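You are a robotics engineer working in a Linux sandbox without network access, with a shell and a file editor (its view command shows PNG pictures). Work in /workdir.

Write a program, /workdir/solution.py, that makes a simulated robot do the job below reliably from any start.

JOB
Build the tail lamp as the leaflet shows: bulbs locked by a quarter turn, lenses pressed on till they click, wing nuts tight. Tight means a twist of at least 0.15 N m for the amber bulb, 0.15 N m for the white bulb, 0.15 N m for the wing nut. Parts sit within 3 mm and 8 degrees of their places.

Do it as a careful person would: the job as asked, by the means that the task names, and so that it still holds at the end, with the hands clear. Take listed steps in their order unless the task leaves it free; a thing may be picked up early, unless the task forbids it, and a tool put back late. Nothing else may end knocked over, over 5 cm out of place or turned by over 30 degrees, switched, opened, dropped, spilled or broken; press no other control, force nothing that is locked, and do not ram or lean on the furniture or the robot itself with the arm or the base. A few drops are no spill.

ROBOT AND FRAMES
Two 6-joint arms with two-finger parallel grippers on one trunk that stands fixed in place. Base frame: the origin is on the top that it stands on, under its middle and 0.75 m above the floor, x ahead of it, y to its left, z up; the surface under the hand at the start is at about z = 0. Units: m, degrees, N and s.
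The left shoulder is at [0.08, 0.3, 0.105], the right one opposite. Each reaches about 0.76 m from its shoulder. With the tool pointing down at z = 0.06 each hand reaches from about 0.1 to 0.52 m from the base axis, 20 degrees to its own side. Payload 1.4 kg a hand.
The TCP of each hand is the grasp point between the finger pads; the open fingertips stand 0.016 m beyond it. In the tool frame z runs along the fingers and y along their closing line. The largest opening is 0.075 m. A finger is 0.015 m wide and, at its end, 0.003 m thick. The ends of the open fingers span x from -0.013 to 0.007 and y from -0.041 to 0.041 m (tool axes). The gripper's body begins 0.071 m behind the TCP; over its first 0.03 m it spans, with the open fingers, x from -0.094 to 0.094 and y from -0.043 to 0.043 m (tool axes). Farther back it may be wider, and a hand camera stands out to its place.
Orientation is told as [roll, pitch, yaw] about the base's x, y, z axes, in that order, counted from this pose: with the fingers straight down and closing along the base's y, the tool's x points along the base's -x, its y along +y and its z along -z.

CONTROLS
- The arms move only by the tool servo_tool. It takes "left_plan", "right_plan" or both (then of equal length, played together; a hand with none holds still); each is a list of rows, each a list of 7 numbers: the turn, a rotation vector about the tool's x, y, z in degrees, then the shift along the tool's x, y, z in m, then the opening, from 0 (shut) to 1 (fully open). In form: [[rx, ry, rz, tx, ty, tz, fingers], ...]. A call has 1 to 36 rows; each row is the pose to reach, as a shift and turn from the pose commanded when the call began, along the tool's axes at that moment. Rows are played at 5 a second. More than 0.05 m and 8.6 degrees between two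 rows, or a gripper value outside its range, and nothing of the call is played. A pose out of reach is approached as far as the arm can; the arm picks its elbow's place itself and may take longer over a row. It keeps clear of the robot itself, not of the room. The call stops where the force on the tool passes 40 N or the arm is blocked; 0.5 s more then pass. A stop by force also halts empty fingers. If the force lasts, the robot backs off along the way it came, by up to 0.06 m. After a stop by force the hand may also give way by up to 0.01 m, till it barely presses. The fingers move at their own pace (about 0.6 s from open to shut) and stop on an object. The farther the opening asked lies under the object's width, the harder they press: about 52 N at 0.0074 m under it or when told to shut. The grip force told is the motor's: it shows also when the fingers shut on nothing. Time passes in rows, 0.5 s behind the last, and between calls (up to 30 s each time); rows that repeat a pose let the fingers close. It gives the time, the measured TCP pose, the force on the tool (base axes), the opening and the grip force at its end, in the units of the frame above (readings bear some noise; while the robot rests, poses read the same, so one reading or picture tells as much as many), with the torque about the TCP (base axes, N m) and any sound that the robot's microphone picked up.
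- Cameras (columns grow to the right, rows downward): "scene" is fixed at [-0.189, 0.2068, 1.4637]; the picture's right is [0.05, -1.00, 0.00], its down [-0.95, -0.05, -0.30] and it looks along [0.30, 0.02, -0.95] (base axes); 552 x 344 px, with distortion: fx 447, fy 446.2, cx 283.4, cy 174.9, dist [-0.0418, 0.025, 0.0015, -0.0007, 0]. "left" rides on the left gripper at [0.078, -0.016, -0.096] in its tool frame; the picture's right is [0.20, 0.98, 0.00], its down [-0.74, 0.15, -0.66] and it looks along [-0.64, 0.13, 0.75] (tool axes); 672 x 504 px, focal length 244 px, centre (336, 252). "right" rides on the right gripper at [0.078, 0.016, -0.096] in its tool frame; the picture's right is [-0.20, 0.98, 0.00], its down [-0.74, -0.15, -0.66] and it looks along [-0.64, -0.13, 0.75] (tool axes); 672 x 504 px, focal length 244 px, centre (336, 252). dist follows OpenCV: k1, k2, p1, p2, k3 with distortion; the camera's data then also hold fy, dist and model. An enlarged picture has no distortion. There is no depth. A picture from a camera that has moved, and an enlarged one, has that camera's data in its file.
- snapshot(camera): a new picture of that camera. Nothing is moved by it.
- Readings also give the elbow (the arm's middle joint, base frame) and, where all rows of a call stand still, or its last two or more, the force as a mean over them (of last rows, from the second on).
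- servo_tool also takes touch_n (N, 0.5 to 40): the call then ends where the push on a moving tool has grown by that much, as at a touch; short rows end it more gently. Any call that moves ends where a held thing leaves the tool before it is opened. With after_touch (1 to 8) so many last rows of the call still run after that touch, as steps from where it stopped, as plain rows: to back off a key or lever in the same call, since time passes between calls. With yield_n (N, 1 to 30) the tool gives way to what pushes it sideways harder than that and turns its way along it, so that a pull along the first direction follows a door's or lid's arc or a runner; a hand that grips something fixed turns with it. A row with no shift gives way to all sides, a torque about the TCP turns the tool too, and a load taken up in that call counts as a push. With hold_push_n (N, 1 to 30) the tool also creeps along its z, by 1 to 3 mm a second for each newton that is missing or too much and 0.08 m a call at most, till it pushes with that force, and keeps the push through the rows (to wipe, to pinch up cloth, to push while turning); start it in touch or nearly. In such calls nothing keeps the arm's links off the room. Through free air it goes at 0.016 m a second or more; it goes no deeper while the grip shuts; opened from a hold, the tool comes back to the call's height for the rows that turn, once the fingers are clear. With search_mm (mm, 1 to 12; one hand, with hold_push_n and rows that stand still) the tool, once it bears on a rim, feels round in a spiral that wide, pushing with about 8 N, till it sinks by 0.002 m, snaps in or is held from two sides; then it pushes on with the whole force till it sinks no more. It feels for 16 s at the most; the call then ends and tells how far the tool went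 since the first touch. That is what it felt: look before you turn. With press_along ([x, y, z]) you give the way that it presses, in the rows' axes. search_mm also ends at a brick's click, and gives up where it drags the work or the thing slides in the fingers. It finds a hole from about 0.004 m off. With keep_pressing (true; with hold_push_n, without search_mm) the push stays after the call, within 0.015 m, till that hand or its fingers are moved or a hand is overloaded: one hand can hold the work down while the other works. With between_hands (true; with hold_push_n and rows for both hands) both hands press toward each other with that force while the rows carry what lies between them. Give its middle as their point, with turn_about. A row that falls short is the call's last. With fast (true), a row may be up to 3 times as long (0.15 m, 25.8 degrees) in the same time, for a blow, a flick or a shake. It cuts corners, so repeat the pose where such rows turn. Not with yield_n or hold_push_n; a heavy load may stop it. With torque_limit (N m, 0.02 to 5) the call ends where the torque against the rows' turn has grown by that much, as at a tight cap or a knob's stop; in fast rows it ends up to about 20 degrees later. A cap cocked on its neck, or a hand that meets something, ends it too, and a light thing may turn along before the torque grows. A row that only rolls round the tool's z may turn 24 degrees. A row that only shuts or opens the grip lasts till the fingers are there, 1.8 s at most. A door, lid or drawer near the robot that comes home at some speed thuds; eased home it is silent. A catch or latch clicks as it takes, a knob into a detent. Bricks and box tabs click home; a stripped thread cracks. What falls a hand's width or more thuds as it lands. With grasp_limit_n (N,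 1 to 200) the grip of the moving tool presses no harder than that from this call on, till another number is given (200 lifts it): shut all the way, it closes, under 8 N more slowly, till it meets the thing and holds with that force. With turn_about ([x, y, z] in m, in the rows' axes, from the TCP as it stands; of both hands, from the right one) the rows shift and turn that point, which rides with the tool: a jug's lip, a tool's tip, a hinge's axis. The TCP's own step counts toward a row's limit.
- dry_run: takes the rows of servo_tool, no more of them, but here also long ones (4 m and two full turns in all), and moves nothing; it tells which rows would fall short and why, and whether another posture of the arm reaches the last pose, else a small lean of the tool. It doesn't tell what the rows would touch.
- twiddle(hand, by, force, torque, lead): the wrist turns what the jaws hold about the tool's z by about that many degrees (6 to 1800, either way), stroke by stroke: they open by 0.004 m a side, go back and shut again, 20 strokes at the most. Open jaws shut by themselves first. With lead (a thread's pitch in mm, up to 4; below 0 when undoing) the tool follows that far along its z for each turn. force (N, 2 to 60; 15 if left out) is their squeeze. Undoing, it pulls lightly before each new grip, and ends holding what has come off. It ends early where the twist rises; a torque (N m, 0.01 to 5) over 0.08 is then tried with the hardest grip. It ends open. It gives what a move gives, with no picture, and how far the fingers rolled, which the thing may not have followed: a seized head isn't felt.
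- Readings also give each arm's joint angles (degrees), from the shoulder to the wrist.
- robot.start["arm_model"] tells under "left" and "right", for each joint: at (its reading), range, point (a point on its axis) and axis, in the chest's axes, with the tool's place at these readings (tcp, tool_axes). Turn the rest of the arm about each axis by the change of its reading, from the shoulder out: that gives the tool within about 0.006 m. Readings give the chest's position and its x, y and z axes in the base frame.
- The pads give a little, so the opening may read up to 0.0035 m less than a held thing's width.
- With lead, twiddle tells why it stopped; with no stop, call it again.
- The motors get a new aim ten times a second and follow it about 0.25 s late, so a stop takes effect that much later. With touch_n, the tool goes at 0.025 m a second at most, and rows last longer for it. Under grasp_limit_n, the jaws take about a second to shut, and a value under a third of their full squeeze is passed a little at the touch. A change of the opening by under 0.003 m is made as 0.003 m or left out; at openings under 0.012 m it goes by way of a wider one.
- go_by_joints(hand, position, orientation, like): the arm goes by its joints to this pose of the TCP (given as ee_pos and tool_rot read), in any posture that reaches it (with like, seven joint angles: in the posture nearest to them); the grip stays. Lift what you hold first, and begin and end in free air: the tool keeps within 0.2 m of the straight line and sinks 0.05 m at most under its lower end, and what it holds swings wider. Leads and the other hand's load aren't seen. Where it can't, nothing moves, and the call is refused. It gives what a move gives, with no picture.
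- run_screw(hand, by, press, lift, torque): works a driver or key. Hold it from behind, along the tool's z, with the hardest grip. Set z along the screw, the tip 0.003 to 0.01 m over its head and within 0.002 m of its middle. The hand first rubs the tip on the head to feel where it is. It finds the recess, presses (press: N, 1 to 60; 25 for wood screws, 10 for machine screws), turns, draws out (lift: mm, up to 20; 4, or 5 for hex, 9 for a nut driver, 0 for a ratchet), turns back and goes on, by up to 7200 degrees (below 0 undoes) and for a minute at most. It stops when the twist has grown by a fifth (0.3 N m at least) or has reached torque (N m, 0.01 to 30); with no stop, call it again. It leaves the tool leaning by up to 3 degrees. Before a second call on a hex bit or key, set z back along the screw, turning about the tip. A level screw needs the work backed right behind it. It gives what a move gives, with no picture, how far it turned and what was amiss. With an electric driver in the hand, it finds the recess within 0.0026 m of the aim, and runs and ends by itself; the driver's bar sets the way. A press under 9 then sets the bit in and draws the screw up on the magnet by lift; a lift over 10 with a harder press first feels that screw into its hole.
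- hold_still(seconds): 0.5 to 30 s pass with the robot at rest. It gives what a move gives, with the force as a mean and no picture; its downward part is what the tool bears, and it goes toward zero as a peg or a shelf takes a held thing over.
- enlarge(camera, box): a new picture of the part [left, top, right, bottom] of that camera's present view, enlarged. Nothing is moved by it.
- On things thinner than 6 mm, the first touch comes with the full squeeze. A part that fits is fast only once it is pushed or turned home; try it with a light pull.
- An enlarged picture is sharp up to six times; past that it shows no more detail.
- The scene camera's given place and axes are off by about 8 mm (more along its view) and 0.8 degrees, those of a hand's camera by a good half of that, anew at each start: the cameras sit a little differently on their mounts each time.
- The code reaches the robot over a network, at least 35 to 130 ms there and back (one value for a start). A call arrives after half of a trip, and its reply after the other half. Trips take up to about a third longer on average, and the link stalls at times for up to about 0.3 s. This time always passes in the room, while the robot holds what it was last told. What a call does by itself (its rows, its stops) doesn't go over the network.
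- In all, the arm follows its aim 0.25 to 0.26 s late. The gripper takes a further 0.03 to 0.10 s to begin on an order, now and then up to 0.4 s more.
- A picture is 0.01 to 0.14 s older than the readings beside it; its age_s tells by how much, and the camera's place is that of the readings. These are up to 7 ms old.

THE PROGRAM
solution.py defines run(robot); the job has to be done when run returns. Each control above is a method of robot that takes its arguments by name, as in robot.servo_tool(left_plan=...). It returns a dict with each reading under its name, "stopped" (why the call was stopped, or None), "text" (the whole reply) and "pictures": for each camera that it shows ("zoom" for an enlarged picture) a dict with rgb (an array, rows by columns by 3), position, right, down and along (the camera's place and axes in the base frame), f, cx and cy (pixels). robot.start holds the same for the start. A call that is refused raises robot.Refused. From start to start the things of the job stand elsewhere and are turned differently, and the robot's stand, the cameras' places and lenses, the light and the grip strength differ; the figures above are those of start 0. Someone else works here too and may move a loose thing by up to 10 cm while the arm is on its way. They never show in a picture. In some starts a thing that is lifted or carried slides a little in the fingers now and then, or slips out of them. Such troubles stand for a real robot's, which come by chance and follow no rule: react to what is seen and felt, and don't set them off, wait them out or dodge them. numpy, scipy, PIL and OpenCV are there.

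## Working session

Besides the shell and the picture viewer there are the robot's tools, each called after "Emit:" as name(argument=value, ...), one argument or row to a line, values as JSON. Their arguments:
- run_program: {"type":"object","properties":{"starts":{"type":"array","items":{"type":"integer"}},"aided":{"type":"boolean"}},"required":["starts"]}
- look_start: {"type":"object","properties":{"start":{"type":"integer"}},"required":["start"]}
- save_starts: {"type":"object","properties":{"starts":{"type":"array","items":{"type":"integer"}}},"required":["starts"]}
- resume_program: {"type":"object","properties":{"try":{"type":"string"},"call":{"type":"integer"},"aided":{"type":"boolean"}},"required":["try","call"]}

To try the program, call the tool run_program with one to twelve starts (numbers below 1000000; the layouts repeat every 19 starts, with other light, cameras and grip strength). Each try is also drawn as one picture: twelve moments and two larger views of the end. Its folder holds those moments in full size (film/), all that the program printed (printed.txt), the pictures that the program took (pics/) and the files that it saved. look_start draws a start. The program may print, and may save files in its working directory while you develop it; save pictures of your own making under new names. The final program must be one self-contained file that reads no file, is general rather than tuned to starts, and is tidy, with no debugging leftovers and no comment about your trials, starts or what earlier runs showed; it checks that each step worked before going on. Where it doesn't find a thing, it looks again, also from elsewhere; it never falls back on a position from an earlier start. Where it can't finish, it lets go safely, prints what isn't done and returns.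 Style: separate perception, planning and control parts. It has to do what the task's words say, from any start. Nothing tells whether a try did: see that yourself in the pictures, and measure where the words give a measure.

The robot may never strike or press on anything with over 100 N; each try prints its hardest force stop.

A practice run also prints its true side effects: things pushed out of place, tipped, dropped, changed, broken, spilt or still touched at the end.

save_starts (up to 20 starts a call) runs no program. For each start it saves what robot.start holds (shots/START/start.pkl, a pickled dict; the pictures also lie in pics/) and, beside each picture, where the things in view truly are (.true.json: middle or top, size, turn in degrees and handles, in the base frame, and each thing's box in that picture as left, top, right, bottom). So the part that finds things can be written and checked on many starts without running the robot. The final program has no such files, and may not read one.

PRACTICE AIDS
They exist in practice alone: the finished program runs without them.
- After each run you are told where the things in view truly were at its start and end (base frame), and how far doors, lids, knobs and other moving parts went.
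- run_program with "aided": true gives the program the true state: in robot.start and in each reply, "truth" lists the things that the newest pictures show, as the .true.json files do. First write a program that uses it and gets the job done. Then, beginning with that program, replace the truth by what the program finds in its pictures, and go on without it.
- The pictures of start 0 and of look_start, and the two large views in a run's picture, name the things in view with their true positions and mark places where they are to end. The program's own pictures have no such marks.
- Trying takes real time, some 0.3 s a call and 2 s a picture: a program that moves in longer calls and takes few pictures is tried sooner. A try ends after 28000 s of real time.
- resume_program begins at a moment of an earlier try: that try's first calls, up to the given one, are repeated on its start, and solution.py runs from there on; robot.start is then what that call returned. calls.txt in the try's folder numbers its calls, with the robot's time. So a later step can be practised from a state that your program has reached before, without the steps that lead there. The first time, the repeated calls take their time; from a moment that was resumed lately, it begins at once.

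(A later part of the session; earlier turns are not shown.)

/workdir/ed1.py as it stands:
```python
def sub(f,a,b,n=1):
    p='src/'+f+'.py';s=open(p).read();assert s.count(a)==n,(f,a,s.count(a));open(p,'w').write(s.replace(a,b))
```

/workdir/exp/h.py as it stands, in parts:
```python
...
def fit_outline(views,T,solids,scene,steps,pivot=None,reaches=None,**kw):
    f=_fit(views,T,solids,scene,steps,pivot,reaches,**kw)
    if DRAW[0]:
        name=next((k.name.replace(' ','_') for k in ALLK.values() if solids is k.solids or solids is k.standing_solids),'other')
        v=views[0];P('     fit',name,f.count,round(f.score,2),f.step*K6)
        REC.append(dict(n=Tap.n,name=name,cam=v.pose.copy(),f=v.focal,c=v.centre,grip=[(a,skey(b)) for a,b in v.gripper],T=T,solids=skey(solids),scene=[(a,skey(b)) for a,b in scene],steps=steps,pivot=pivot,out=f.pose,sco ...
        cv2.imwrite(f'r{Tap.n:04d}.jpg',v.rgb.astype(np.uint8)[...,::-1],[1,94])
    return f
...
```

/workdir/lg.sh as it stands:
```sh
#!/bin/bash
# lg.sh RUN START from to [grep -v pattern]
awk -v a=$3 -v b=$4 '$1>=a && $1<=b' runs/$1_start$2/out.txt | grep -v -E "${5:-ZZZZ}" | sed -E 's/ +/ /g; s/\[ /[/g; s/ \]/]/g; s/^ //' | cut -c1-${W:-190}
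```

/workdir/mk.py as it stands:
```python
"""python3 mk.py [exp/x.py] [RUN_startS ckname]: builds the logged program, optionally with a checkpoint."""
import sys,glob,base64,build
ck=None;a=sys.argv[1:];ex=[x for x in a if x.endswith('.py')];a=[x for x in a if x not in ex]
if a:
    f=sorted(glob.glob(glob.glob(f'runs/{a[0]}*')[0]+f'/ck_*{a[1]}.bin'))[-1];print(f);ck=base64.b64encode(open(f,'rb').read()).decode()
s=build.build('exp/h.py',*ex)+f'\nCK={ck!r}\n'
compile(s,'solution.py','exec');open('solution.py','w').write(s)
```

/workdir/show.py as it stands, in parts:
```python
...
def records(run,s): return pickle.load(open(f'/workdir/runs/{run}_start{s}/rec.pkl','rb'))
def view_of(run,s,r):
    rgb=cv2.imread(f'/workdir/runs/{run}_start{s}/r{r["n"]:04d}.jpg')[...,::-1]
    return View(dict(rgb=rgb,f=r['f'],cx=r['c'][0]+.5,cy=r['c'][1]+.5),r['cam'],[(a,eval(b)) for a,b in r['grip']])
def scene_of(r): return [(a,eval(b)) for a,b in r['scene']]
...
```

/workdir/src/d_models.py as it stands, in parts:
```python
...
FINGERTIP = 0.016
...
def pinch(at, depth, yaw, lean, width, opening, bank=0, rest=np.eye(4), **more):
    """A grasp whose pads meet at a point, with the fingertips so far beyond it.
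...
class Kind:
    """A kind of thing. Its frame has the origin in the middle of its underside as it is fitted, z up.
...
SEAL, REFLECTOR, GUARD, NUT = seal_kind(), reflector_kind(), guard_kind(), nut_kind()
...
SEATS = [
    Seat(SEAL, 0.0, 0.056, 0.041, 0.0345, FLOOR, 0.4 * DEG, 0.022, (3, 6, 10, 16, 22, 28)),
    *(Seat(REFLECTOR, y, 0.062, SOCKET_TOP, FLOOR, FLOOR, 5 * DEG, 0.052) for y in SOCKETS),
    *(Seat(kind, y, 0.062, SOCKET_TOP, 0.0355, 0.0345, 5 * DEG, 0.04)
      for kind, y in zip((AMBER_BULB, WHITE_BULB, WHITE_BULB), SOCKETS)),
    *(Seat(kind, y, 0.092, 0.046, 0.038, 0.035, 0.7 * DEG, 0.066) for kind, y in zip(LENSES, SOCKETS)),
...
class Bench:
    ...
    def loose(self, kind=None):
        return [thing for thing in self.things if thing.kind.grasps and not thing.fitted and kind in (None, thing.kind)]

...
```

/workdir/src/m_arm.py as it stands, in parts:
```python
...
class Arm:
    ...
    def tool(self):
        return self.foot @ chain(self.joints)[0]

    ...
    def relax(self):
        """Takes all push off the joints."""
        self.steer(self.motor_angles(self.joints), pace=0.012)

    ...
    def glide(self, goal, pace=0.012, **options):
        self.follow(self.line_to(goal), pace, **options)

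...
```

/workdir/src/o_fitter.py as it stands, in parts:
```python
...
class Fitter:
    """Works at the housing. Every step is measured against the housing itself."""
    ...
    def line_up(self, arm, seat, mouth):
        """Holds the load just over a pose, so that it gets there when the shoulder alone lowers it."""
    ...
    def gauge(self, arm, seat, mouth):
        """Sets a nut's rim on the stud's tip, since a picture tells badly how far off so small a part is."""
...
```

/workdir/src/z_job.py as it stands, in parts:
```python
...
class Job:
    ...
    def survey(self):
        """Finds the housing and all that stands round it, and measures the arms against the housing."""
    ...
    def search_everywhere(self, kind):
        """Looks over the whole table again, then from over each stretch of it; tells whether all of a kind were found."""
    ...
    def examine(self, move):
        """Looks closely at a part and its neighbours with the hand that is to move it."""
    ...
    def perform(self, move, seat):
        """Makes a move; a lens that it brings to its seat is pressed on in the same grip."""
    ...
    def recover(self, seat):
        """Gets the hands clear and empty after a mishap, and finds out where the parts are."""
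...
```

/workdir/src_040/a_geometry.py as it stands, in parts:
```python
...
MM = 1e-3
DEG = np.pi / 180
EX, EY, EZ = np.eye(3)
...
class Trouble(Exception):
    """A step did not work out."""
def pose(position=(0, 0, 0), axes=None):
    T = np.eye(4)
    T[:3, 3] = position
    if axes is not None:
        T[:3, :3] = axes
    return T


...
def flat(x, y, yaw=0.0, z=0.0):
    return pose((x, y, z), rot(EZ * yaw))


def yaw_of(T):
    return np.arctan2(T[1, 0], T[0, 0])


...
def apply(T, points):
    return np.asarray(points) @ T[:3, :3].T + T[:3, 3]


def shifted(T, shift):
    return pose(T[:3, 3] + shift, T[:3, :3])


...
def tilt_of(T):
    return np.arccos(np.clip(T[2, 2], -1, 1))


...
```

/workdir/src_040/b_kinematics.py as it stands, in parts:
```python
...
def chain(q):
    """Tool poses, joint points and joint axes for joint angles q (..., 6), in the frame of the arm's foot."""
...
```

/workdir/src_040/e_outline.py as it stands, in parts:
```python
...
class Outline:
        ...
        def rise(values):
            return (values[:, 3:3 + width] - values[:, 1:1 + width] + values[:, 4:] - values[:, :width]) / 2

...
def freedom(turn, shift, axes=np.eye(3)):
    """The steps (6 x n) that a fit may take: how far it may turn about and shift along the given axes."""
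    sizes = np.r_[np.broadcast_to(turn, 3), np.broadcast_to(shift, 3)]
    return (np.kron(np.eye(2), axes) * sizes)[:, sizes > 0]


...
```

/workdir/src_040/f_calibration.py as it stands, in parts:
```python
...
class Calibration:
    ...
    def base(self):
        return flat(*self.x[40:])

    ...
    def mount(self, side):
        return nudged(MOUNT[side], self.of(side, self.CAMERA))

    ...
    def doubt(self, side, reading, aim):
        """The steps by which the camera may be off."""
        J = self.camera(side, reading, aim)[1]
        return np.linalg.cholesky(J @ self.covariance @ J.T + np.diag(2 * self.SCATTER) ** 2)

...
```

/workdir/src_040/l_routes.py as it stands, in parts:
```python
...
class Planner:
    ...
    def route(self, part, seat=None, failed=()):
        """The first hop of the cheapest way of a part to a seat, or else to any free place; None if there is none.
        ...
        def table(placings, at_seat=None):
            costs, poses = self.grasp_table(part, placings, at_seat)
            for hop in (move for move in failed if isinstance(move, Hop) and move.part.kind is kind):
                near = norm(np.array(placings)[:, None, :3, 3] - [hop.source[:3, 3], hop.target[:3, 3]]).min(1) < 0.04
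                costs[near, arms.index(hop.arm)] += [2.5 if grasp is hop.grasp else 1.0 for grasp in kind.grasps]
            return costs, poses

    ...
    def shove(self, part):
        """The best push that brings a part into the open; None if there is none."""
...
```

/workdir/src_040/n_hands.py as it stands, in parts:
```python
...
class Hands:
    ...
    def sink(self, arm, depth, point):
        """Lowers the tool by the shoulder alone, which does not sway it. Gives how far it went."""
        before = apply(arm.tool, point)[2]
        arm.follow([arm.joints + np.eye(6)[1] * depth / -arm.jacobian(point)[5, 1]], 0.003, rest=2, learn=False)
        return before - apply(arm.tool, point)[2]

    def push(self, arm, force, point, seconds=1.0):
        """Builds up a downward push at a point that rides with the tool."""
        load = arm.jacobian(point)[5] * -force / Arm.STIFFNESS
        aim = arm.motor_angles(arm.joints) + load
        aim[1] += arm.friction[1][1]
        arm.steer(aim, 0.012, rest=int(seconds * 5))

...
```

View /workdir/tmp/a.png

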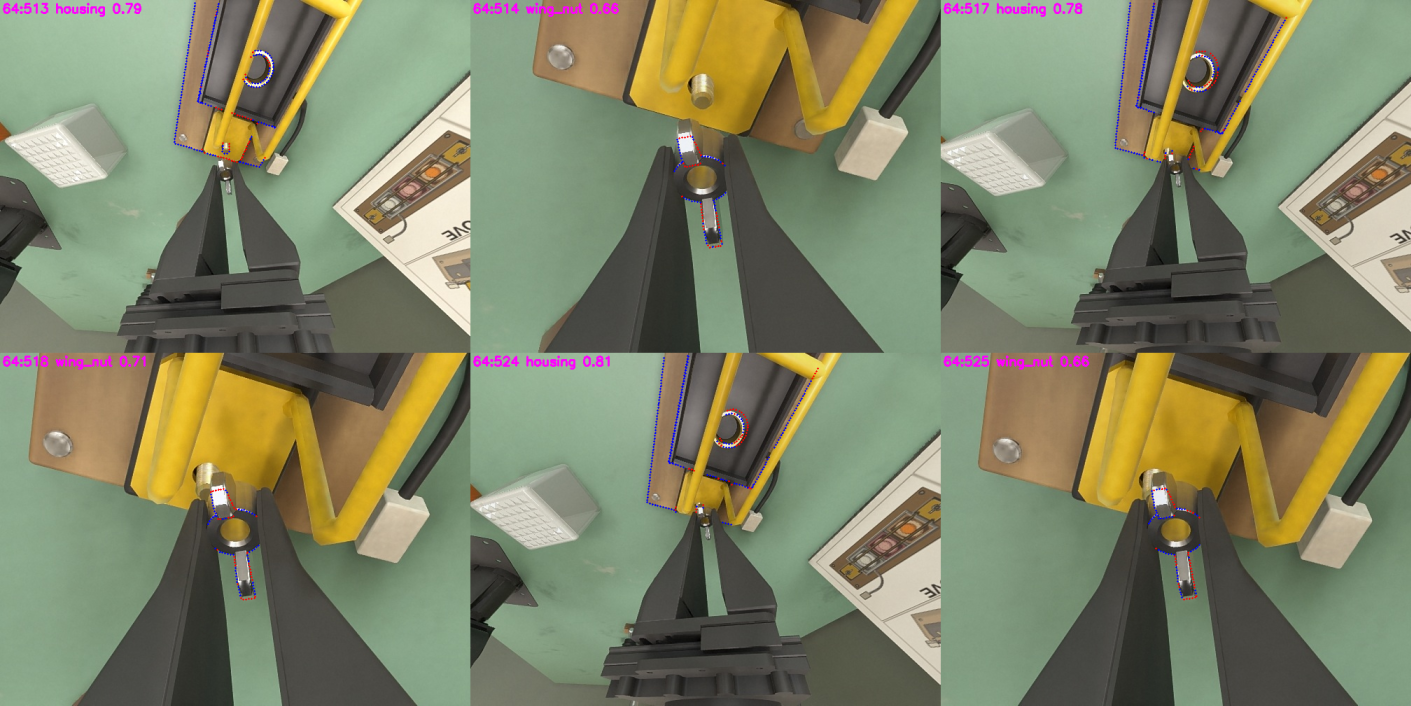

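```bash
cd /workdir && cat > t60.py <<'EOF'
from show import *
cases=[('041',57,[320,341,362]),('041',64,[162,204]),('041',68,[421,447,465,498]),('041',61,[436,461,479,531,559,168]),('041',69,[404,176,158]),('041',62,[440,422]),('041',67,[360,388]),('040',67,[707,1132,738]),('040',69,[928])]
ims=[]
for run,s,ns in cases:
    R=records(run,s)
    for n in ns:
        for m in (n,[r['n'] for r in R if r['n']>n and r['name']=='wing_nut'][0]):
            r=[r for r in R if r['n']==m and r['name']=='wing_nut'][-1];v=view_of(run,s,r);T=r['T'];mid=apply(T,NUT.middle)
            steps=freedom((.3*DEG,.3*DEG,8*DEG),(3*MM,3*MM,.3*MM));sc=[]
            for roll in (-27,-18,-9,0,9,18,27):
                f=fit_outline([v],T@flat(0,0,roll*DEG),NUT.solids,scene_of(r),steps,mid);sc.append(f.score)
            print(run,s,m,' '.join('%.2f'%x for x in sc),(-27,-18,-9,0,9,18,27)[np.argmax(sc)])
EOF
python3 t60.py
```

```text
041 57 320 0.38 0.41 0.47 0.55 0.72 0.69 0.53 9
041 57 323 0.46 0.47 0.46 0.57 0.69 0.69 0.63 18
041 57 341 0.41 0.73 0.51 0.43 0.34 0.41 0.37 -18
041 57 344 0.35 0.70 0.36 0.29 0.30 0.25 0.22 -18
041 57 362 0.56 0.60 0.34 0.34 0.29 0.32 0.32 -18
041 57 365 0.72 0.74 0.88 0.69 0.42 0.54 0.48 -9
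041 64 162 0.35 0.45 0.56 0.87 0.65 0.45 0.38 0
041 64 165 0.00 0.00 0.00 0.00 0.00 0.00 0.00 -27
041 64 204 0.34 0.34 0.53 0.58 0.56 0.55 0.51 0
041 64 208 0.49 0.52 0.51 0.47 0.54 0.55 0.53 18
041 68 421 0.47 0.73 0.51 0.39 0.24 0.27 0.28 -18
041 68 424 0.49 0.72 0.48 0.41 0.33 0.28 0.29 -18
041 68 447 0.44 0.70 0.59 0.42 0.31 0.32 0.30 -18
041 68 450 0.44 0.70 0.57 0.37 0.28 0.25 0.23 -18
041 68 465 0.31 0.42 0.50 0.59 0.69 0.68 0.56 9
041 68 468 0.40 0.46 0.63 0.69 0.76 0.72 0.52 9
041 68 498 0.56 0.78 0.52 0.47 0.35 0.31 0.26 -18
041 68 501 0.67 0.73 0.57 0.50 0.38 0.36 0.26 -18
041 61 436 0.28 0.39 0.43 0.29 0.40 0.53 0.53 18
041 61 443 0.44 0.42 0.44 0.49 0.45 0.66 0.53 18
041 61 461 0.36 0.50 0.54 0.55 0.60 0.58 0.51 9
041 61 464 0.28 0.44 0.57 0.52 0.58 0.54 0.59 27
041 61 479 0.32 0.42 0.53 0.59 0.61 0.65 0.60 18
041 61 482 0.56 0.58 0.47 0.60 0.80 0.54 0.55 9
041 61 531 0.29 0.42 0.54 0.56 0.48 0.56 0.60 27
041 61 534 0.46 0.46 0.53 0.58 0.69 0.69 0.63 18
041 61 559 0.41 0.46 0.66 0.81 0.58 0.46 0.33 0
041 61 562 0.22 0.27 0.72 0.40 0.23 0.22 0.26 -9
041 61 168 0.38 0.41 0.64 0.81 0.63 0.43 0.38 0
041 61 171 0.27 0.19 0.25 0.80 0.42 0.25 0.23 0
041 69 404 0.30 0.32 0.37 0.40 0.52 0.68 0.49 18
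041 69 407 0.45 0.26 0.34 0.47 0.39 0.49 0.49 27
041 69 176 0.66 0.62 0.52 0.54 0.44 0.37 0.30 -27
041 69 179 0.58 0.66 0.77 0.66 0.45 0.45 0.43 -9
041 69 158 0.41 0.45 0.55 0.76 0.61 0.38 0.30 0
041 69 161 0.38 0.44 0.53 0.76 0.62 0.41 0.31 0
041 62 440 0.57 0.83 0.51 0.37 0.34 0.28 0.29 -18
041 62 443 0.33 0.81 0.26 0.25 0.29 0.41 0.40 -18
041 62 422 0.43 0.45 0.64 0.74 0.58 0.43 0.38 0
041 62 425 0.33 0.49 0.56 0.81 0.53 0.32 0.31 0
041 67 360 0.43 0.42 0.46 0.42 0.45 0.68 0.52 18
041 67 363 0.46 0.53 0.57 0.56 0.56 0.63 0.57 18
041 67 388 0.72 0.88 0.75 0.51 0.31 0.25 0.32 -18
041 67 391 0.44 0.65 0.47 0.42 0.38 0.28 0.41 -18
040 67 707 0.34 0.61 0.43 0.34 0.29 0.26 0.20 -18
040 67 710 0.39 0.57 0.34 0.37 0.33 0.32 0.34 -18
040 67 1132 0.45 0.72 0.52 0.50 0.49 0.33 0.41 -18
040 67 1135 0.47 0.61 0.49 0.45 0.49 0.49 0.54 -18
040 67 738 0.34 0.41 0.49 0.58 0.86 0.66 0.47 9
040 67 741 0.40 0.39 0.39 0.42 0.81 0.38 0.26 9
040 69 928 0.60 0.64 0.55 0.41 0.39 0.34 0.20 -18
040 69 931 0.52 0.71 0.26 0.44 0.39 0.36 0.40 -18
```

```bash
cd /workdir && for c in "040 61 801" "040 69 928" "041 68 447" "041 57 341" "041 69 176" "040 60 881" "039 51 668"; do set -- $c; ./lg.sh $1 $2 $3 $(($3+24)) | grep -E "ST (close_on|sink)" | head -3 | awk '{for(i=1;i<=NF;i++) if($i=="w") printf "%s@%s:%s  ",$4,$2,$(i+1)}'; echo; done; python3 show.py 041 57 4 0.6 365 57:371 57:372 61:534 61:540 61:541 61:542 68:501 68:507 68:508 68:509 68:510 64:208 64:214 64:215 64:216
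```

```text
sink@1169.6:46.1  close_on@1171.5:30.2  sink@1182.1:30.1  
sink@1516.7:45.8  close_on@1518.8:30.2  sink@1529.8:30.2  
sink@692.2:46.1  close_on@694.1:30.4  sink@702.6:30.4  
sink@505.9:46.4  close_on@507.6:30.4  sink@518.1:30.4  
sink@308.0:46.0  close_on@310.1:30.4  sink@320.5:30.2  
sink@1412.7:46.3  close_on@1414.7:30.4  sink@1425.2:30.4  
sink@984.1:46.2  close_on@986.1:30.6  sink@995.7:30.6  
7
```

```bash
cd /workdir && W=260 ./lg.sh 041 68 178 203 'settle|housing' | cut -c1-210; W=260 ./lg.sh 041 61 479 502 'settle|housing' | cut -c1-210;  python3 show.py 041 68 4 0.6 178-201 61:482-500
```

```text
178 289.8 fit wing_nut 153 0.84 [-1.21 2.58 0.38 -0.84 -0.97 0.24]
178 289.8 next_move -> HOP wing nut[-113 -136 7] right g10 final=False cost 8.5 to [-20. 12. -59. -144. -160. 2.] q [75. 38. 92. 75. -18. -35.]
178 289.8 >> perform HOP wing nut[-113 -136 7] right g10 final=False cost 8.5 to [-20. 12. -59. -144. -160. 2.] q [75. 38. 92. 75. -18. -35.] wing nut y0.126
181 297.2 fit wing_nut 141 0.81 [-0.75 1.86 -0.2 -0.42 0.23 0.02]
186 304.7 sink right 0.00265 . -> 0.001446
186 304.7 ST sink r tcp [-117.4 -128.2 17.7] w 46.4 slack [-0.3 1.7 0.2 -0.1 0.2 -0.] F [0.4 0.5 2.3] T [-0.04 0.02 -0.01]
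186 304.7 come_down right wing nut[-114 -136 7] [133.6 -87.6 35.8 -117. -127.1 17.1] 0.046 -> None
186 304.7 ST come_down r tcp [-117.4 -128.2 17.7] w 46.4 slack [-0.3 1.7 0.2 -0.1 0.2 -0.] F [0.4 0.5 2.3] T [-0.04 0.02 -0.01]
187 306.7 close_on right wing nut[-114 -136 7] . 25 -> None
187 306.7 ST close_on r tcp [-116.9 -128.6 17.4] w 31.0 slack [-0.3 1.6 0.2 -0.1 0.3 -0.] F [-2. -1.9 3.3] T [0.13 -0.05 0.03]
190 313.0 fit wing_nut 115 0.49 [-0.25 0.12 0. -0.29 0. -1.17]
190 313.0 fit wing_nut 123 0.28 [3.28 -5.17 -0.16 -0.96 -1.07 1.41]
192 317.3 sink right 0.005 . -> 0.001714
192 317.3 ST sink r tcp [-144.3 -160.9 23.4] w 31.0 slack [0.2 1.1 1.1 -0.6 0.5 0.4] F [-0.6 -1.8 6.] T [-0.15 0.06 0.05] load [-20.3 10.3 -60.4 -140.8 -159.3 2.8] raw 6.0 rawtcp 26.4
195 321.4 put_down right [-19.9 11.5 -59.2 -144.2 -160. 2.5] -> None
195 321.4 ST put_down r tcp [-144.4 -161. 61.3] w 46.1 slack [-0. -0.5 -1.3 1.1 0. 0.1] F [1. -1. -3.6] T [0.11 -0.01 0.03]
195 321.4 next_move -> HOP wing nut[-140 -159 9] left g0 final=True cost 0.5 to [0. 0. 60. 0. 126. 43.] q [-70. 42. 73. 66. -1. -10.]
195 321.4 >> examine HOP wing nut[-140 -159 9] left g0 final=True cost 0.5 to [0. 0. 60. 0. 126. 43.] q [-70. 42. 73. 66. -1. -10.]
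201 337.4 fit white_lens 72 0.96 [0. 0. -0.47 -0.37 0.09 0.]
201 337.4 fit wing_nut 27 0.59 [0. 0. -16.98 2.42 4.31 0.]
201 337.4 fit wing_nut 41 0.8 [0. 0. -0.19 0.03 -0.36 0.]
201 337.4 review . . -> ()
202 337.4 fit wing_nut 124 0.2 [0.01 0.02 22.85 -0.83 0.05 -0.9]
202 337.4 >> search wing nut[-138 -155 9]
479 717.2 fit wing_nut 148 0.66 [-6.54 -9.34 5.41 -0.26 0.77 1.5]
479 717.2 next_move -> HOP wing nut[-91 -14 7] left g10 final=False cost 8.5 to [-8. 29. -148. -130. -75. 2.] q [-72. 35. 95. 71. 21. 44.]
479 717.2 >> perform HOP wing nut[-91 -14 7] left g10 final=False cost 8.5 to [-8. 29. -148. -130. -75. 2.] q [-72. 35. 95. 71. 21. 44.] wing nut y-0.126
482 723.9 fit wing_nut 143 0.83 [-4.23 -7.59 0.01 0.46 0.2 1.42]
485 728.7 sink left 0.003869 . -> 0.004226
485 728.7 ST sink l tcp [-95.4 -21.6 16.1] w 45.9 slack [-0.3 1.1 0.2 -0. -0.1 -0.3] F [0.1 2.7 0.7] T [0.05 0.05 -0.05]
485 728.7 come_down left wing nut[-90 -14 7] [-138.9 -81. -37.2 -95.5 -22.6 17.1] 0.046 -> None
485 728.7 ST come_down l tcp [-95.4 -21.6 16.1] w 45.9 slack [-0.3 1.1 0.2 -0. -0.1 -0.3] F [0.1 2.7 0.7] T [0.05 0.05 -0.05]
486 730.7 close_on left wing nut[-90 -14 7] . 25 -> None
486 730.7 ST close_on l tcp [-95.4 -21.5 16.1] w 30.7 slack [-0.3 1.1 0.2 -0.1 -0.1 -0.3] F [-0.1 1.8 2.2] T [-0.09 0.02 0.01]
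489 736.6 fit wing_nut 118 0.35 [0.22 0.04 -0.04 -0.22 -0.47 0.07]
489 736.6 fit wing_nut 109 0.42 [-2.13 -1.2 0.03 0.47 -1.51 0.09]
491 740.8 sink left 0.005 . -> 0.001286
491 740.8 ST sink l tcp [-129.2 -74.6 21.7] w 30.6 slack [0.4 1.2 1. -0.1 -0.4 -0.7] F [-2.1 0.7 3.8] T [0.09 -0.03 -0.02] load [-8. 28.7 -147.3 -128.1 -76.6 1.7] raw 4.2 rawtcp 24.2
494 745.1 put_down left [-7.7 28.7 -147.6 -130.2 -75.3 2.5] -> None
494 745.1 ST put_down l tcp [-130.5 -74. 56.7] w 45.4 slack [0.2 -1.1 -1.2 0.8 -0.1 0.] F [0.2 0.5 -3.5] T [-0.04 -0.04 -0.01]
494 745.1 next_move -> HOP wing nut[-128 -76 9] right g0 final=True cost 0.7 to [0. 0. -60. 0. -126. 43.] q [60. 26. 99. 56. 1. 30.]
494 745.1 >> examine HOP wing nut[-128 -76 9] right g0 final=True cost 0.7 to [0. 0. -60. 0. -126. 43.] q [60. 26. 99. 56. 1. 30.]
500 759.4 fit amber_lens 101 0.93 [0. 0. 0.1 -0.99 0.75 0.]
500 759.4 fit reflector 171 0.76 [0. 0. 0. -0.13 0.77 0.]
500 759.4 fit reflector 127 0.83 [0. 0. 0. 0.03 0.62 0.]
500 759.4 fit wing_nut 25 0.48 [0. 0. -52.2 0.75 -6.46 0.]
500 759.4 review . . -> ()
501 759.4 fit wing_nut 120 0.15 [0. 0.03 14.21 7.82 -1.57 1.69]
501 759.4 >> search wing nut[-128 -76 9]
7
```

View /workdir/tmp/a.png

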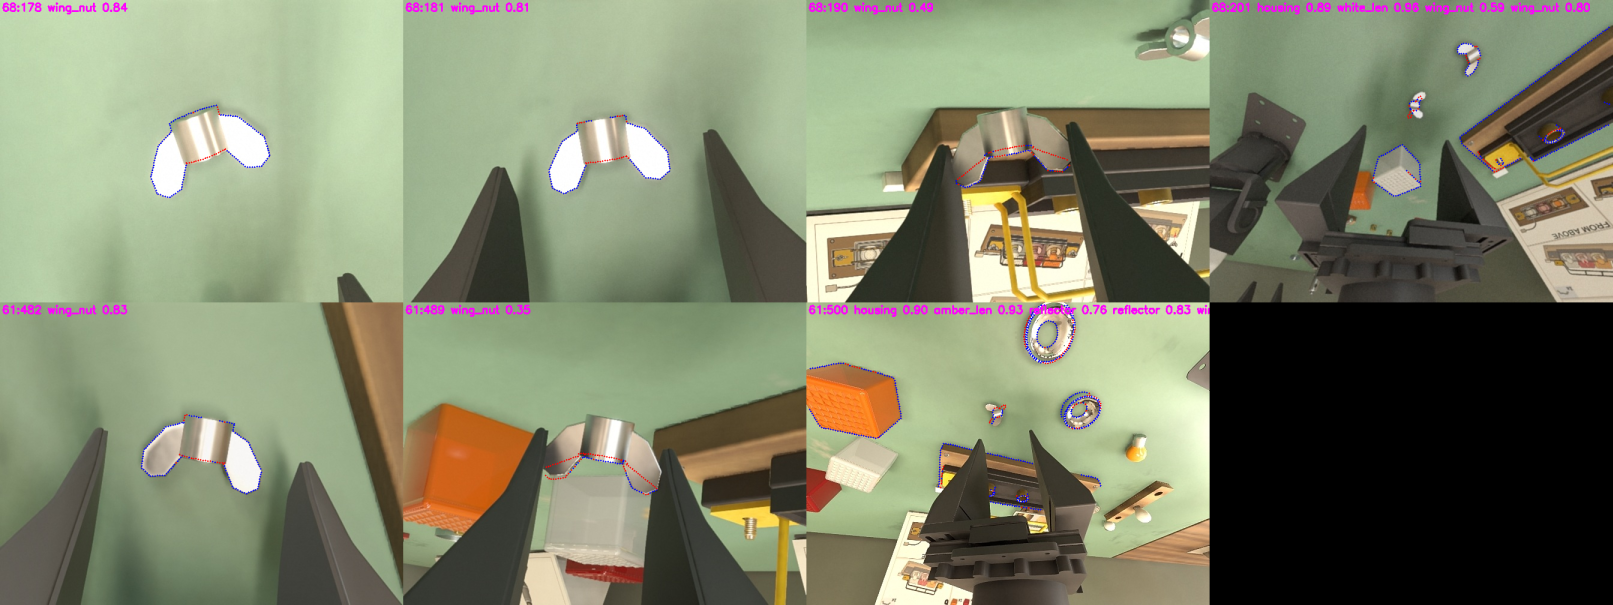

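```bash
cd /workdir && cat > e4.py <<'EOF'
from ed1 import sub
sub('d_models','''        radius = outer / 2
''','''        back, front, radius = min(back, -PAD), max(front, PAD), outer / 2
''')
sub('d_models','FINGERTIP = 0.016\n','FINGERTIP, PAD = 0.016, 0.007\n')
sub('d_models','''def pinch(at, depth, yaw, lean, width, opening, bank=0, rest=np.eye(4), **more):
    """A grasp whose pads meet at a point, with the fingertips so far beyond it.
''','''def pinch(at, depth, yaw, lean, width, opening, bank=0, aside=0.0, rest=np.eye(4), **more):
    """A grasp whose pads meet at a point, with the fingertips so far beyond it and so far aside.
''')
sub('d_models','axes @ (-depth / 6, 0, FINGERTIP - depth)','axes @ (aside - depth / 6, 0, FINGERTIP - depth)')
sub('d_models','''    grasps = [pinch((0, 0, 0.007), 0.004, 0, lean, 0.013, 0.026) for lean in (0, 15, -15, 28, -28)]
    # On its side a nut may have one wing tip on the table, so there the fingertips go almost as low.
    depths = {0: 2.5, 20: 2.5, -20: 2.5, 54: 4.0, -54: 3.2, 60: 4.2, -60: 3.5, 75: 4.8, -75: 4.5, 90: 5.5, -90: 5.5,
              110: 4.1, -110: 4.6}
    grasps += [pinch((0, 0, 0.013), depth * MM, 90, lean, 0.032, 0.046, fitting=False) for lean, depth in depths.items()]
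''','''    grasps = [pinch((0, 0, 0.007), 0.004 - abs(lean) / 2e4, 0, lean, 0.013, 0.026) for lean in (0, 15, -15, 28, -28)]
    # On its side a nut may have one wing tip on the table, so the lowest corner of the pads goes there.
    tips = {0: (2.5, 0), 20: (2.5, 0), -20: (2.5, 0), 54: (4.0, 3.5), -54: (4.0, -2.2), 60: (4.2, 3.5), -60: (4.2, -2.2),
            75: (4.5, 2.4), -75: (4.5, -0.9), 90: (5.5, 0.9), -90: (5.5, 0.9), 110: (4.3, -1.5), -110: (4.3, 2.9)}
    grasps += [pinch((0, 0, 0.013), depth * MM, 90, lean, 0.032, 0.043, aside=aside * MM, fitting=False)
               for lean, (depth, aside) in tips.items()]
''')
sub('n_hands','''        depth = spare + (arm.tool - goal)[2, 3]
        if spare > MM and depth > 0.5 * MM:
            self.sink(arm, depth + 0.5 * MM, EZ * FINGERTIP)
''','''        if spare > 1.5 * MM:
            self.sink(arm, spare + (arm.tool - goal)[2, 3] + 2.5 * MM, EZ * FINGERTIP)
''')
sub('n_hands','''        """Sets the load on the table."""''','''        """Sets the load on the table; one that is to right itself is drawn toward the upright."""''')
sub('n_hands','''        self.sink(arm, 0.005, load.pose[:3, 3])
        arm.relax()
''','''        self.sink(arm, 0.005, load.pose[:3, 3])
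        if Kind.teeters(target):
            arm.glide(shifted(arm.tool, target[:3, 2] * (-0.01, -0.01, -0.001)), 0.006, learn=False)
        arm.relax()
''')
sub('d_models','''    @staticmethod
    def settled(T):
        """How a part comes to rest that is let go on the table: from a small tilt it rights itself."""
        return flat(*T[:2, 3], yaw_of(T)) if 10 * DEG < tilt_of(T) < 30 * DEG else T
''','''    @staticmethod
    def teeters(T):
        return 10 * DEG < tilt_of(T) < 30 * DEG

    def settled(self, T):
        """How a part comes to rest that is let go on the table: from a small tilt it rights itself."""
        return flat(*T[:2, 3], yaw_of(T)) if self.teeters(T) else T
''')
sub('g_eyes','''        steps = freedom((*doubt[:2], turn * (lying or part.kind.folds > 0)), (shift, shift, doubt[5]))
''','''        height = doubt[5] / (4 if part.kind is NUT else 1)
        steps = freedom((*doubt[:2], turn * (lying or part.kind.folds > 0)), (shift, shift, height))
''')
sub('g_eyes','''        A nut on its side may have rolled onto a wing, which makes no difference to how it is gripped.
''','''        A nut is too small to tell much. On its side it may have rolled, which makes no difference to its grasps.
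''')
sub('o_fitter','''    @staticmethod
    def height(arm, force=0.0):
        """How high the load's underside is; under a push the arm bends and reads too low."""
        return (arm.tool @ arm.load.pose)[2, 3] + Fitter.FLEX * force

''','')
sub('o_fitter','''        """Sets a nut's rim on the stud's tip, since a picture tells badly how far off so small a part is."""
        load = arm.load
        self.line_up(arm, seat, shifted(mouth, arm.tool[:3, 1] * 0.004))
        self.hands.sink(arm, 0.007, load.pose[:3, 3])
        self.hands.push(arm, 3, load.pose[:3, 3], 0.4)
        ray = self.eyes.calibration.mount(arm.side)[:3, 3] - load.pose[:3, 3]
        error = np.clip(seat.mouth - self.height(arm, 3), -4 * MM, 4 * MM)
        load.pose = load.gripped = shifted(load.pose, ray * error / (arm.tool[2, :3] @ ray))
        arm.relax()
        self.hands.rise(arm, 0.01)

    def goes_in(self, arm, seat):
        point, inside = arm.load.pose[:3, 3], max(seat.mouth - 0.0035, (seat.mouth + seat.rest) / 2)
        self.hands.sink(arm, 0.007, point)
        for force in seat.pushes:
            self.hands.push(arm, force, point, 0.4)
            if self.height(arm, force) < inside:
                return True
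        return False
''','''        """Sets a nut's rim on the stud's tip, since a picture tells badly how far off so small a part is.

        Gives a function that tells the nut's height from then on by the motors alone.
        """
        load, point = arm.load, arm.load.pose[:3, 3]
        self.line_up(arm, seat, shifted(mouth, arm.tool[:3, 1] * 0.004))
        self.hands.sink(arm, 0.009, point)
        self.hands.push(arm, 3, point, 0.4)
        ray, error = self.eyes.calibration.mount(arm.side)[:3, 3] - point, seat.mouth - apply(arm.tool, point)[2]
        load.pose = load.gripped = shifted(load.pose, ray * np.clip(error, -3 * MM, 3 * MM) / (arm.tool[2, :3] @ ray))
        datum = apply(chain(arm.reading)[0], point)[2] - seat.mouth
        arm.relax()
        self.hands.rise(arm, 0.01)
        return lambda: apply(chain(arm.reading)[0], point)[2] - datum

    def goes_in(self, arm, seat, height):
        """Lowers the load and pushes; under a push the arm bends, so that the height reads too low."""
        point, inside = arm.load.pose[:3, 3], max(seat.mouth - 0.0035, (seat.mouth + seat.rest) / 2)
        self.hands.sink(arm, 0.007, point)
        for force in seat.pushes:
            self.hands.push(arm, force, point, 0.4)
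            if height() + self.FLEX * force < inside:
                return True
        return False
''')
sub('o_fitter','''        if seat.kind is NUT:
            self.gauge(arm, seat, mouth)
''','''        height = self.gauge(arm, seat, mouth) if seat.kind is NUT else lambda: (arm.tool @ load.pose)[2, 3]
''')
sub('o_fitter','''            if self.goes_in(arm, seat):
                if self.height(arm) > seat.rest + 0.002:
                    arm.glide(shifted(arm.tool, EZ * (seat.rest + MM - self.height(arm))), 0.006, learn=False)
''','''            if self.goes_in(arm, seat, height):
                if height() > seat.rest + 0.002:
                    arm.glide(shifted(arm.tool, EZ * (seat.rest + MM - height())), 0.006, learn=False)
''')
EOF
python3 e4.py; grep -n "self.height\|Fitter.height" src/*.py; cat > exp/n3.py <<'EOF'
def experiment(job):
    job.survey();DRAW[0]=True;job.to_do=SEATS[11:]
    st=NUT.stops;seat=SEATS[11];pl=job.planner;failed=[];rng=np.random.default_rng(int(abs(job.calibration.base[0,3])*1e6))
    for k in range(12):
        try:
            nuts=job.bench.loose(NUT)
            if not nuts: job.search_everywhere(NUT);continue
            part=nuts[0]
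            for it in range(3):
                if part not in job.bench.things: break
                if tilt_of(part.pose)<.5 or k==0:
                    NUT.stops=st[:1];m=pl.route(part,None,failed)
                else:
                    cs=[g.cost for g in NUT.grasps];r=np.random.default_rng(k)
                    for g in NUT.grasps: g.cost=r.uniform(0,3)
                    NUT.stops=st[2:];m=pl.route(part,None,failed)
                    if m is None: NUT.stops=st[:1];m=pl.route(part,None,failed)
                    for g,c in zip(NUT.grasps,cs): g.cost=c
                NUT.stops=st
                if m is None: m=pl.shove(part)
                if m is None: raise Trouble('none')
                if it and m.arm is last:
                    job.perform(m,seat);break
                last=m.arm;job.examine(m)
        except Trouble as e:
            NUT.stops=st;failed.append(m)
            try: job.recover(seat)
            except Trouble: pass
    print('DONE')
EOF
python3 mk.py exp/n3.py
```

```text
src/c_solids.py:110:        self.aside, self.low, self.cell, self.height = distance_transform_edt(~cells, cell) - cell / 2, low, cell, height
src/c_solids.py:115:        return np.hypot(np.maximum(self.aside[at[..., 0], at[..., 1]], 0), np.maximum(points[..., 2] - self.height, 0))
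```

Emit:
run_program(
  starts=[57,61,62,67,68,64,69],
)

```text
start 57: the program ran to its end; ended at 480 s after 319 calls; force stops 0; side effects: none; picture: runs/043_start57/film.png
truly, at the start (base frame, m): lens seal middle [0.455, 0.395, 0.014], turned -90.0 degrees; reflector middle [0.351, 0.49, 0.007], turned -100.0 degrees; reflector middle [0.21, 0.266, 0.007], turned 179.0 degrees; reflector middle [0.16, 0.436, 0.007], turned 134.0 degrees; wire guard middle [0.451, 0.079, 0.032], turned -80.0 degrees; amber bulb middle [0.094, 0.636, 0.011], turned 148.0 degrees; white bulb middle [0.311, 0.694, 0.011], turned 123.0 degrees; white bulb middle [0.43, 0.61, 0.011], turned 125.0 degrees; amber lens middle [0.164, 0.014, 0.026], turned 111.0 degrees; red lens middle [0.268, -0.103, 0.026], turned -57.0 degrees; white lens middle [0.278, 0.065, 0.026], turned -52.0 degrees; wing nut middle [0.231, 0.211, 0.007], turned -154.0 degrees; wing nut middle [0.149, 0.177, 0.007], turned -26.0 degrees; slider block middle [0.42, -0.245, 0.009], turned -90.0 degrees; boot band middle [0.4, -0.345, 0.005], turned -90.0 degrees; slider block middle [0.36, -0.245, 0.009], turned -90.0 degrees
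truly, at the end (base frame, m): lens seal middle [0.455, 0.395, 0.014], turned -90.0 degrees; reflector middle [0.351, 0.49, 0.007], turned -100.0 degrees; reflector middle [0.21, 0.266, 0.007], turned 179.0 degrees; wire guard middle [0.451, 0.079, 0.032], turned -80.0 degrees; amber bulb middle [0.094, 0.636, 0.011], turned 148.0 degrees; white bulb middle [0.43, 0.61, 0.011], turned 125.0 degrees; amber lens middle [0.164, 0.014, 0.026], turned 111.0 degrees; red lens middle [0.268, -0.103, 0.026], turned -57.0 degrees; white lens middle [0.278, 0.065, 0.026], turned -52.0 degrees; wing nut middle [0.157, -0.102, 0.006], turned 179.0 degrees; wing nut middle [0.149, 0.177, 0.007], turned -26.0 degrees; rubber boot middle [0.28, -0.35, 0.025], turned -90.0 degrees; striped drive cup middle [0.37, -0.695, 0.04], turned -90.0 degrees; boot band middle [0.4, -0.345, 0.005], turned -90.0 degrees; cross pin middle [0.281, -0.245, 0.015], turned -90.0 degrees; stub bearing middle [0.275, -0.79, 0.006], turned -90.0 degrees
DONE

start 61: the program ran to its end; ended at 471 s after 312 calls; force stops 0; side effects: none; picture: runs/043_start61/film.png
truly, at the start (base frame, m): lens seal middle [0.455, 0.195, 0.014], turned -90.0 degrees; reflector middle [0.376, 0.28, 0.007], turned 146.0 degrees; reflector middle [0.111, 0.023, 0.007], turned 127.0 degrees; reflector middle [0.169, 0.102, 0.007], turned 70.0 degrees; wire guard middle [0.445, -0.063, 0.032], turned -96.0 degrees; amber bulb middle [0.193, 0.227, 0.011], turned 152.0 degrees; white bulb middle [0.33, 0.375, 0.027], turned -90.0 degrees; white bulb middle [0.441, 0.396, 0.011], turned 93.0 degrees; amber lens middle [0.231, -0.156, 0.026], turned 92.0 degrees; red lens middle [0.44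, -0.288, 0.026], turned -5.0 degrees; white lens middle [0.342, -0.177, 0.026], turned -115.0 degrees; wing nut middle [0.226, -0.054, 0.007], turned -28.0 degrees; wing nut middle [0.153, -0.153, 0.007], turned -46.0 degrees; slider block middle [0.42, -0.445, 0.009], turned -90.0 degrees; slider block middle [0.36, -0.445, 0.009], turned -90.0 degrees; cross pin middle [0.281, -0.445, 0.015], turned -90.0 degrees
truly, at the end (base frame, m): lens seal middle [0.455, 0.195, 0.014], turned -90.0 degrees; reflector middle [0.376, 0.28, 0.007], turned 146.0 degrees; reflector middle [0.111, 0.023, 0.007], turned 127.0 degrees; reflector middle [0.169, 0.102, 0.007], turned 70.0 degrees; wire guard middle [0.445, -0.063, 0.032], turned -96.0 degrees; amber bulb middle [0.193, 0.227, 0.011], turned 152.0 degrees; white bulb middle [0.33, 0.375, 0.027], turned -90.0 degrees; white bulb middle [0.441, 0.396, 0.011], turned 93.0 degrees; amber lens middle [0.231, -0.156, 0.026], turned 92.0 degrees; red lens middle [0.44, -0.288, 0.026], turned -5.0 degrees; white lens middle [0.342, -0.177, 0.026], turned -115.0 degrees; wing nut middle [0.215, 0.167, 0.006], turned 63.0 degrees; wing nut middle [0.153, -0.153, 0.007], turned -46.0 degrees; rubber boot middle [0.28, -0.55, 0.025], turned -90.0 degrees; cross pin middle [0.281, -0.445, 0.015], turned -90.0 degrees; slider block middle [0.36, -0.445, 0.009], turned -90.0 degrees
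DONE

start 62: the program ran to its end; ended at 457 s after 305 calls; force stops 0; side effects: none; picture: runs/043_start62/film.png
truly, at the start (base frame, m): lens seal middle [0.454, 0.209, 0.014], turned -91.0 degrees; reflector middle [0.165, 0.123, 0.007], turned 87.0 degrees; reflector middle [0.321, 0.507, 0.007], turned 5.0 degrees; reflector middle [0.242, 0.158, 0.007], turned 99.0 degrees; wire guard middle [0.499, -0.256, 0.032], turned -96.0 degrees; white bulb middle [0.331, 0.327, 0.011], turned -69.0 degrees; white bulb middle [0.412, 0.445, 0.011], turned -20.0 degrees; amber lens middle [0.106, -0.08, 0.026], turned 150.0 degrees; red lens middle [0.267, -0.345, 0.026], turned -17.0 degrees; white lens middle [0.335, -0.126, 0.026], turned -98.0 degrees; wing nut middle [0.238, 0.017, 0.007], turned 139.0 degrees; wing nut middle [0.184, 0.039, 0.007], turned -133.0 degrees; slider block middle [0.42, -0.445, 0.009], turned -90.0 degrees; slider block middle [0.36, -0.445, 0.009], turned -90.0 degrees; cross pin middle [0.281, -0.445, 0.015], turned -90.0 degrees; tail lamp leaflet middle [0.606, 0.178, 0.133], turned -92.0 degrees
truly, at the end (base frame, m): lens seal middle [0.454, 0.209, 0.014], turned -91.0 degrees; reflector middle [0.165, 0.123, 0.007], turned 87.0 degrees; reflector middle [0.321, 0.507, 0.007], turned 5.0 degrees; reflector middle [0.242, 0.158, 0.007], turned 99.0 degrees; wire guard middle [0.499, -0.256, 0.032], turned -96.0 degrees; amber bulb middle [0.201, 0.439, 0.011], turned 83.0 degrees; white bulb middle [0.331, 0.327, 0.011], turned -69.0 degrees; white bulb middle [0.412, 0.445, 0.011], turned -20.0 degrees; amber lens middle [0.106, -0.08, 0.026], turned 150.0 degrees; red lens middle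 [0.267, -0.345, 0.026], turned -17.0 degrees; white lens middle [0.335, -0.126, 0.026], turned -98.0 degrees; wing nut middle [0.229, -0.186, 0.006], turned 120.0 degrees; wing nut middle [0.184, 0.039, 0.007], turned -133.0 degrees; rubber boot middle [0.28, -0.55, 0.025], turned -90.0 degrees; cross pin middle [0.281, -0.445, 0.015], turned -90.0 degrees; slider block middle [0.36, -0.445, 0.009], turned -90.0 degrees
DONE

start 67: the program ran to its end; ended at 486 s after 290 calls; force stops 0; side effects: none; picture: runs/043_start67/film.png
truly, at the start (base frame, m): lens seal middle [0.455, -0.005, 0.014], turned -90.0 degrees; reflector middle [0.11, -0.025, 0.007], turned 73.0 degrees; reflector middle [0.462, 0.148, 0.007], turned 5.0 degrees; reflector middle [0.205, 0.067, 0.007], turned -129.0 degrees; wire guard middle [0.457, -0.313, 0.032], turned 99.0 degrees; amber bulb middle [0.348, 0.321, 0.011], turned 102.0 degrees; white bulb middle [0.334, 0.073, 0.011], turned -90.0 degrees; white bulb middle [0.413, 0.21, 0.011], turned -93.0 degrees; amber lens middle [0.13, -0.421, 0.026], turned -135.0 degrees; red lens middle [0.324, -0.44, 0.026], turned -126.0 degrees; white lens middle [0.357, -0.344, 0.026], turned -74.0 degrees; wing nut middle [0.231, -0.058, 0.007], turned 161.0 degrees; wing nut middle [0.144, -0.194, 0.007], turned 100.0 degrees; tail lamp leaflet middle [0.613, -0.058, 0.133], turned -89.0 degrees; slider block middle [0.42, -0.645, 0.009], turned -90.0 degrees; slider block middle [0.36, -0.645, 0.009], turned -90.0 degrees
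truly, at the end (base frame, m): lens seal middle [0.455, -0.005, 0.014], turned -90.0 degrees; reflector middle [0.11, -0.025, 0.007], turned 73.0 degrees; reflector middle [0.462, 0.148, 0.007], turned 5.0 degrees; reflector middle [0.205, 0.067, 0.007], turned -129.0 degrees; wire guard middle [0.457, -0.313, 0.032], turned 99.0 degrees; amber bulb middle [0.348, 0.321, 0.011], turned 102.0 degrees; white bulb middle [0.334, 0.073, 0.011], turned -90.0 degrees; white bulb middle [0.413, 0.21, 0.011], turned -93.0 degrees; amber lens middle [0.13, -0.421, 0.026], turned -135.0 degrees; red lens middle [0.324, -0.44, 0.026], turned -126.0 degrees; white lens middle [0.357, -0.344, 0.026], turned -74.0 degrees; wing nut middle [0.151, 0.141, 0.006], turned -150.0 degrees; wing nut middle [0.176, -0.182, 0.006], turned 128.0 degrees; cross pin middle [0.281, -0.645, 0.015], turned -90.0 degrees; slider block middle [0.36, -0.645, 0.009], turned -90.0 degrees; rubber boot middle [0.28, -0.75, 0.025], turned -90.0 degrees
DONE

start 68: the program ran to its end; ended at 490 s after 324 calls; force stops 0; side effects: none; picture: runs/043_start68/film.png
truly, at the start (base frame, m): lens seal middle [0.455, 0.195, 0.014], turned -90.0 degrees; reflector middle [0.326, 0.26, 0.007], turned 97.0 degrees; reflector middle [0.229, 0.433, 0.007], turned 13.0 degrees; reflector middle [0.187, 0.14, 0.007], turned 63.0 degrees; wire guard middle [0.531, -0.208, 0.032], turned 168.0 degrees; amber bulb middle [0.138, 0.261, 0.011], turned 140.0 degrees; white bulb middle [0.307, 0.337, 0.011], turned -162.0 degrees; white bulb middle [0.36, 0.32, 0.011], turned -103.0 degrees; amber lens middle [0.22, -0.274, 0.026], turned -137.0 degrees; red lens middle [0.454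, -0.337, 0.026], turned 20.0 degrees; white lens middle [0.245, -0.175, 0.026], turned -14.0 degrees; wing nut middle [0.201, 0.002, 0.007], turned -16.0 degrees; wing nut middle [0.218, -0.055, 0.007], turned -157.0 degrees; slider block middle [0.42, -0.445, 0.009], turned -90.0 degrees; slider block middle [0.36, -0.445, 0.009], turned -90.0 degrees; cross pin middle [0.281, -0.445, 0.015], turned -90.0 degrees
truly, at the end (base frame, m): lens seal middle [0.455, 0.195, 0.014], turned -90.0 degrees; reflector middle [0.326, 0.26, 0.007], turned 97.0 degrees; reflector middle [0.229, 0.433, 0.007], turned 13.0 degrees; reflector middle [0.187, 0.14, 0.007], turned 63.0 degrees; wire guard middle [0.531, -0.208, 0.032], turned 168.0 degrees; amber bulb middle [0.138, 0.261, 0.011], turned 140.0 degrees; white bulb middle [0.307, 0.337, 0.011], turned -162.0 degrees; white bulb middle [0.36, 0.32, 0.011], turned -103.0 degrees; amber lens middle [0.22, -0.274, 0.026], turned -137.0 degrees; red lens middle [0.454, -0.337, 0.026], turned 20.0 degrees; white lens middle [0.245, -0.175, 0.026], turned -14.0 degrees; wing nut middle [0.144, -0.119, 0.006], turned -31.0 degrees; wing nut middle [0.218, -0.055, 0.007], turned -157.0 degrees; rubber boot middle [0.28, -0.55, 0.025], turned -90.0 degrees; cross pin middle [0.281, -0.445, 0.015], turned -90.0 degrees; slider block middle [0.36, -0.445, 0.009], turned -90.0 degrees
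DONE

start 64: the program ran to its end; ended at 487 s after 302 calls; force stops 0; side effects: none; picture: runs/043_start64/film.png
truly, at the start (base frame, m): lens seal middle [0.455, 0.195, 0.014], turned -90.0 degrees; reflector middle [0.116, 0.034, 0.007], turned 160.0 degrees; reflector middle [0.447, 0.422, 0.007], turned 177.0 degrees; reflector middle [0.231, 0.116, 0.007], turned -135.0 degrees; wire guard middle [0.445, -0.126, 0.032], turned -96.0 degrees; amber bulb middle [0.182, 0.231, 0.011], turned 108.0 degrees; white bulb middle [0.329, 0.272, 0.011], turned -81.0 degrees; amber lens middle [0.075, -0.112, 0.026], turned 111.0 degrees; red lens middle [0.339, -0.215, 0.026], turned -20.0 degrees; white lens middle [0.193, -0.099, 0.026], turned -58.0 degrees; wing nut middle [0.198, 0.045, 0.007], turned 175.0 degrees; wing nut middle [0.178, -0.028, 0.007], turned 22.0 degrees; slider block middle [0.42, -0.445, 0.009], turned -90.0 degrees; slider block middle [0.36, -0.445, 0.009], turned -90.0 degrees; cross pin middle [0.281, -0.445, 0.015], turned -90.0 degrees; tail lamp leaflet middle [0.603, 0.105, 0.133], turned -88.0 degrees
truly, at the end (base frame, m): lens seal middle [0.455, 0.195, 0.014], turned -90.0 degrees; reflector middle [0.116, 0.034, 0.007], turned 160.0 degrees; reflector middle [0.447, 0.422, 0.007], turned 177.0 degrees; reflector middle [0.231, 0.116, 0.007], turned -135.0 degrees; wire guard middle [0.445, -0.126, 0.032], turned -96.0 degrees; amber bulb middle [0.182, 0.231, 0.011], turned 108.0 degrees; white bulb middle [0.189, 0.436, 0.011], turned -171.0 degrees; white bulb middle [0.329, 0.272, 0.011], turned -81.0 degrees; amber lens middle [0.075, -0.112, 0.026], turned 111.0 degrees; red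 lens middle [0.339, -0.215, 0.026], turned -20.0 degrees; white lens middle [0.193, -0.099, 0.026], turned -58.0 degrees; wing nut middle [0.198, 0.045, 0.007], turned 175.0 degrees; wing nut middle [0.363, -0.156, 0.007], turned 110.0 degrees; rubber boot middle [0.28, -0.55, 0.025], turned -90.0 degrees; cross pin middle [0.281, -0.445, 0.015], turned -90.0 degrees; slider block middle [0.36, -0.445, 0.009], turned -90.0 degrees
DONE

start 69: the program ran to its end; ended at 480 s after 306 calls; force stops 0; side effects: none; picture: runs/043_start69/film.png
truly, at the start (base frame, m): lens seal middle [0.455, 0.195, 0.014], turned -90.0 degrees; reflector middle [0.221, 0.251, 0.007], turned 155.0 degrees; reflector middle [0.387, 0.481, 0.007], turned 69.0 degrees; reflector middle [0.145, 0.06, 0.007], turned -150.0 degrees; wire guard middle [0.471, -0.115, 0.032], turned -89.0 degrees; amber bulb middle [0.274, 0.375, 0.027], turned -90.0 degrees; white bulb middle [0.329, 0.242, 0.011], turned -41.0 degrees; white bulb middle [0.341, 0.328, 0.011], turned 106.0 degrees; amber lens middle [0.057, -0.126, 0.026], turned -135.0 degrees; red lens middle [0.272, -0.268, 0.026], turned -14.0 degrees; white lens middle [0.327, -0.17, 0.026], turned -91.0 degrees; wing nut middle [0.236, 0.136, 0.007], turned 109.0 degrees; wing nut middle [0.217, -0.044, 0.007], turned 168.0 degrees; slider block middle [0.42, -0.445, 0.009], turned -90.0 degrees; slider block middle [0.36, -0.445, 0.009], turned -90.0 degrees; cross pin middle [0.281, -0.445, 0.015], turned -90.0 degrees
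truly, at the end (base frame, m): lens seal middle [0.455, 0.195, 0.014], turned -90.0 degrees; reflector middle [0.221, 0.251, 0.007], turned 155.0 degrees; reflector middle [0.387, 0.481, 0.007], turned 69.0 degrees; reflector middle [0.145, 0.06, 0.007], turned -150.0 degrees; wire guard middle [0.471, -0.115, 0.032], turned -89.0 degrees; amber bulb middle [0.274, 0.375, 0.027], turned -90.0 degrees; white bulb middle [0.329, 0.242, 0.011], turned -41.0 degrees; white bulb middle [0.341, 0.328, 0.011], turned 106.0 degrees; amber lens middle [0.057, -0.126, 0.026], turned -135.0 degrees; red lens middle [0.272, -0.268, 0.026], turned -14.0 degrees; white lens middle [0.327, -0.17, 0.026], turned -91.0 degrees; wing nut middle [0.236, 0.136, 0.007], turned 109.0 degrees; wing nut middle [0.173, -0.139, 0.006], turned 150.0 degrees; rubber boot middle [0.28, -0.55, 0.025], turned -90.0 degrees; cross pin middle [0.281, -0.445, 0.015], turned -90.0 degrees; slider block middle [0.36, -0.445, 0.009], turned -90.0 degrees
DONE
```

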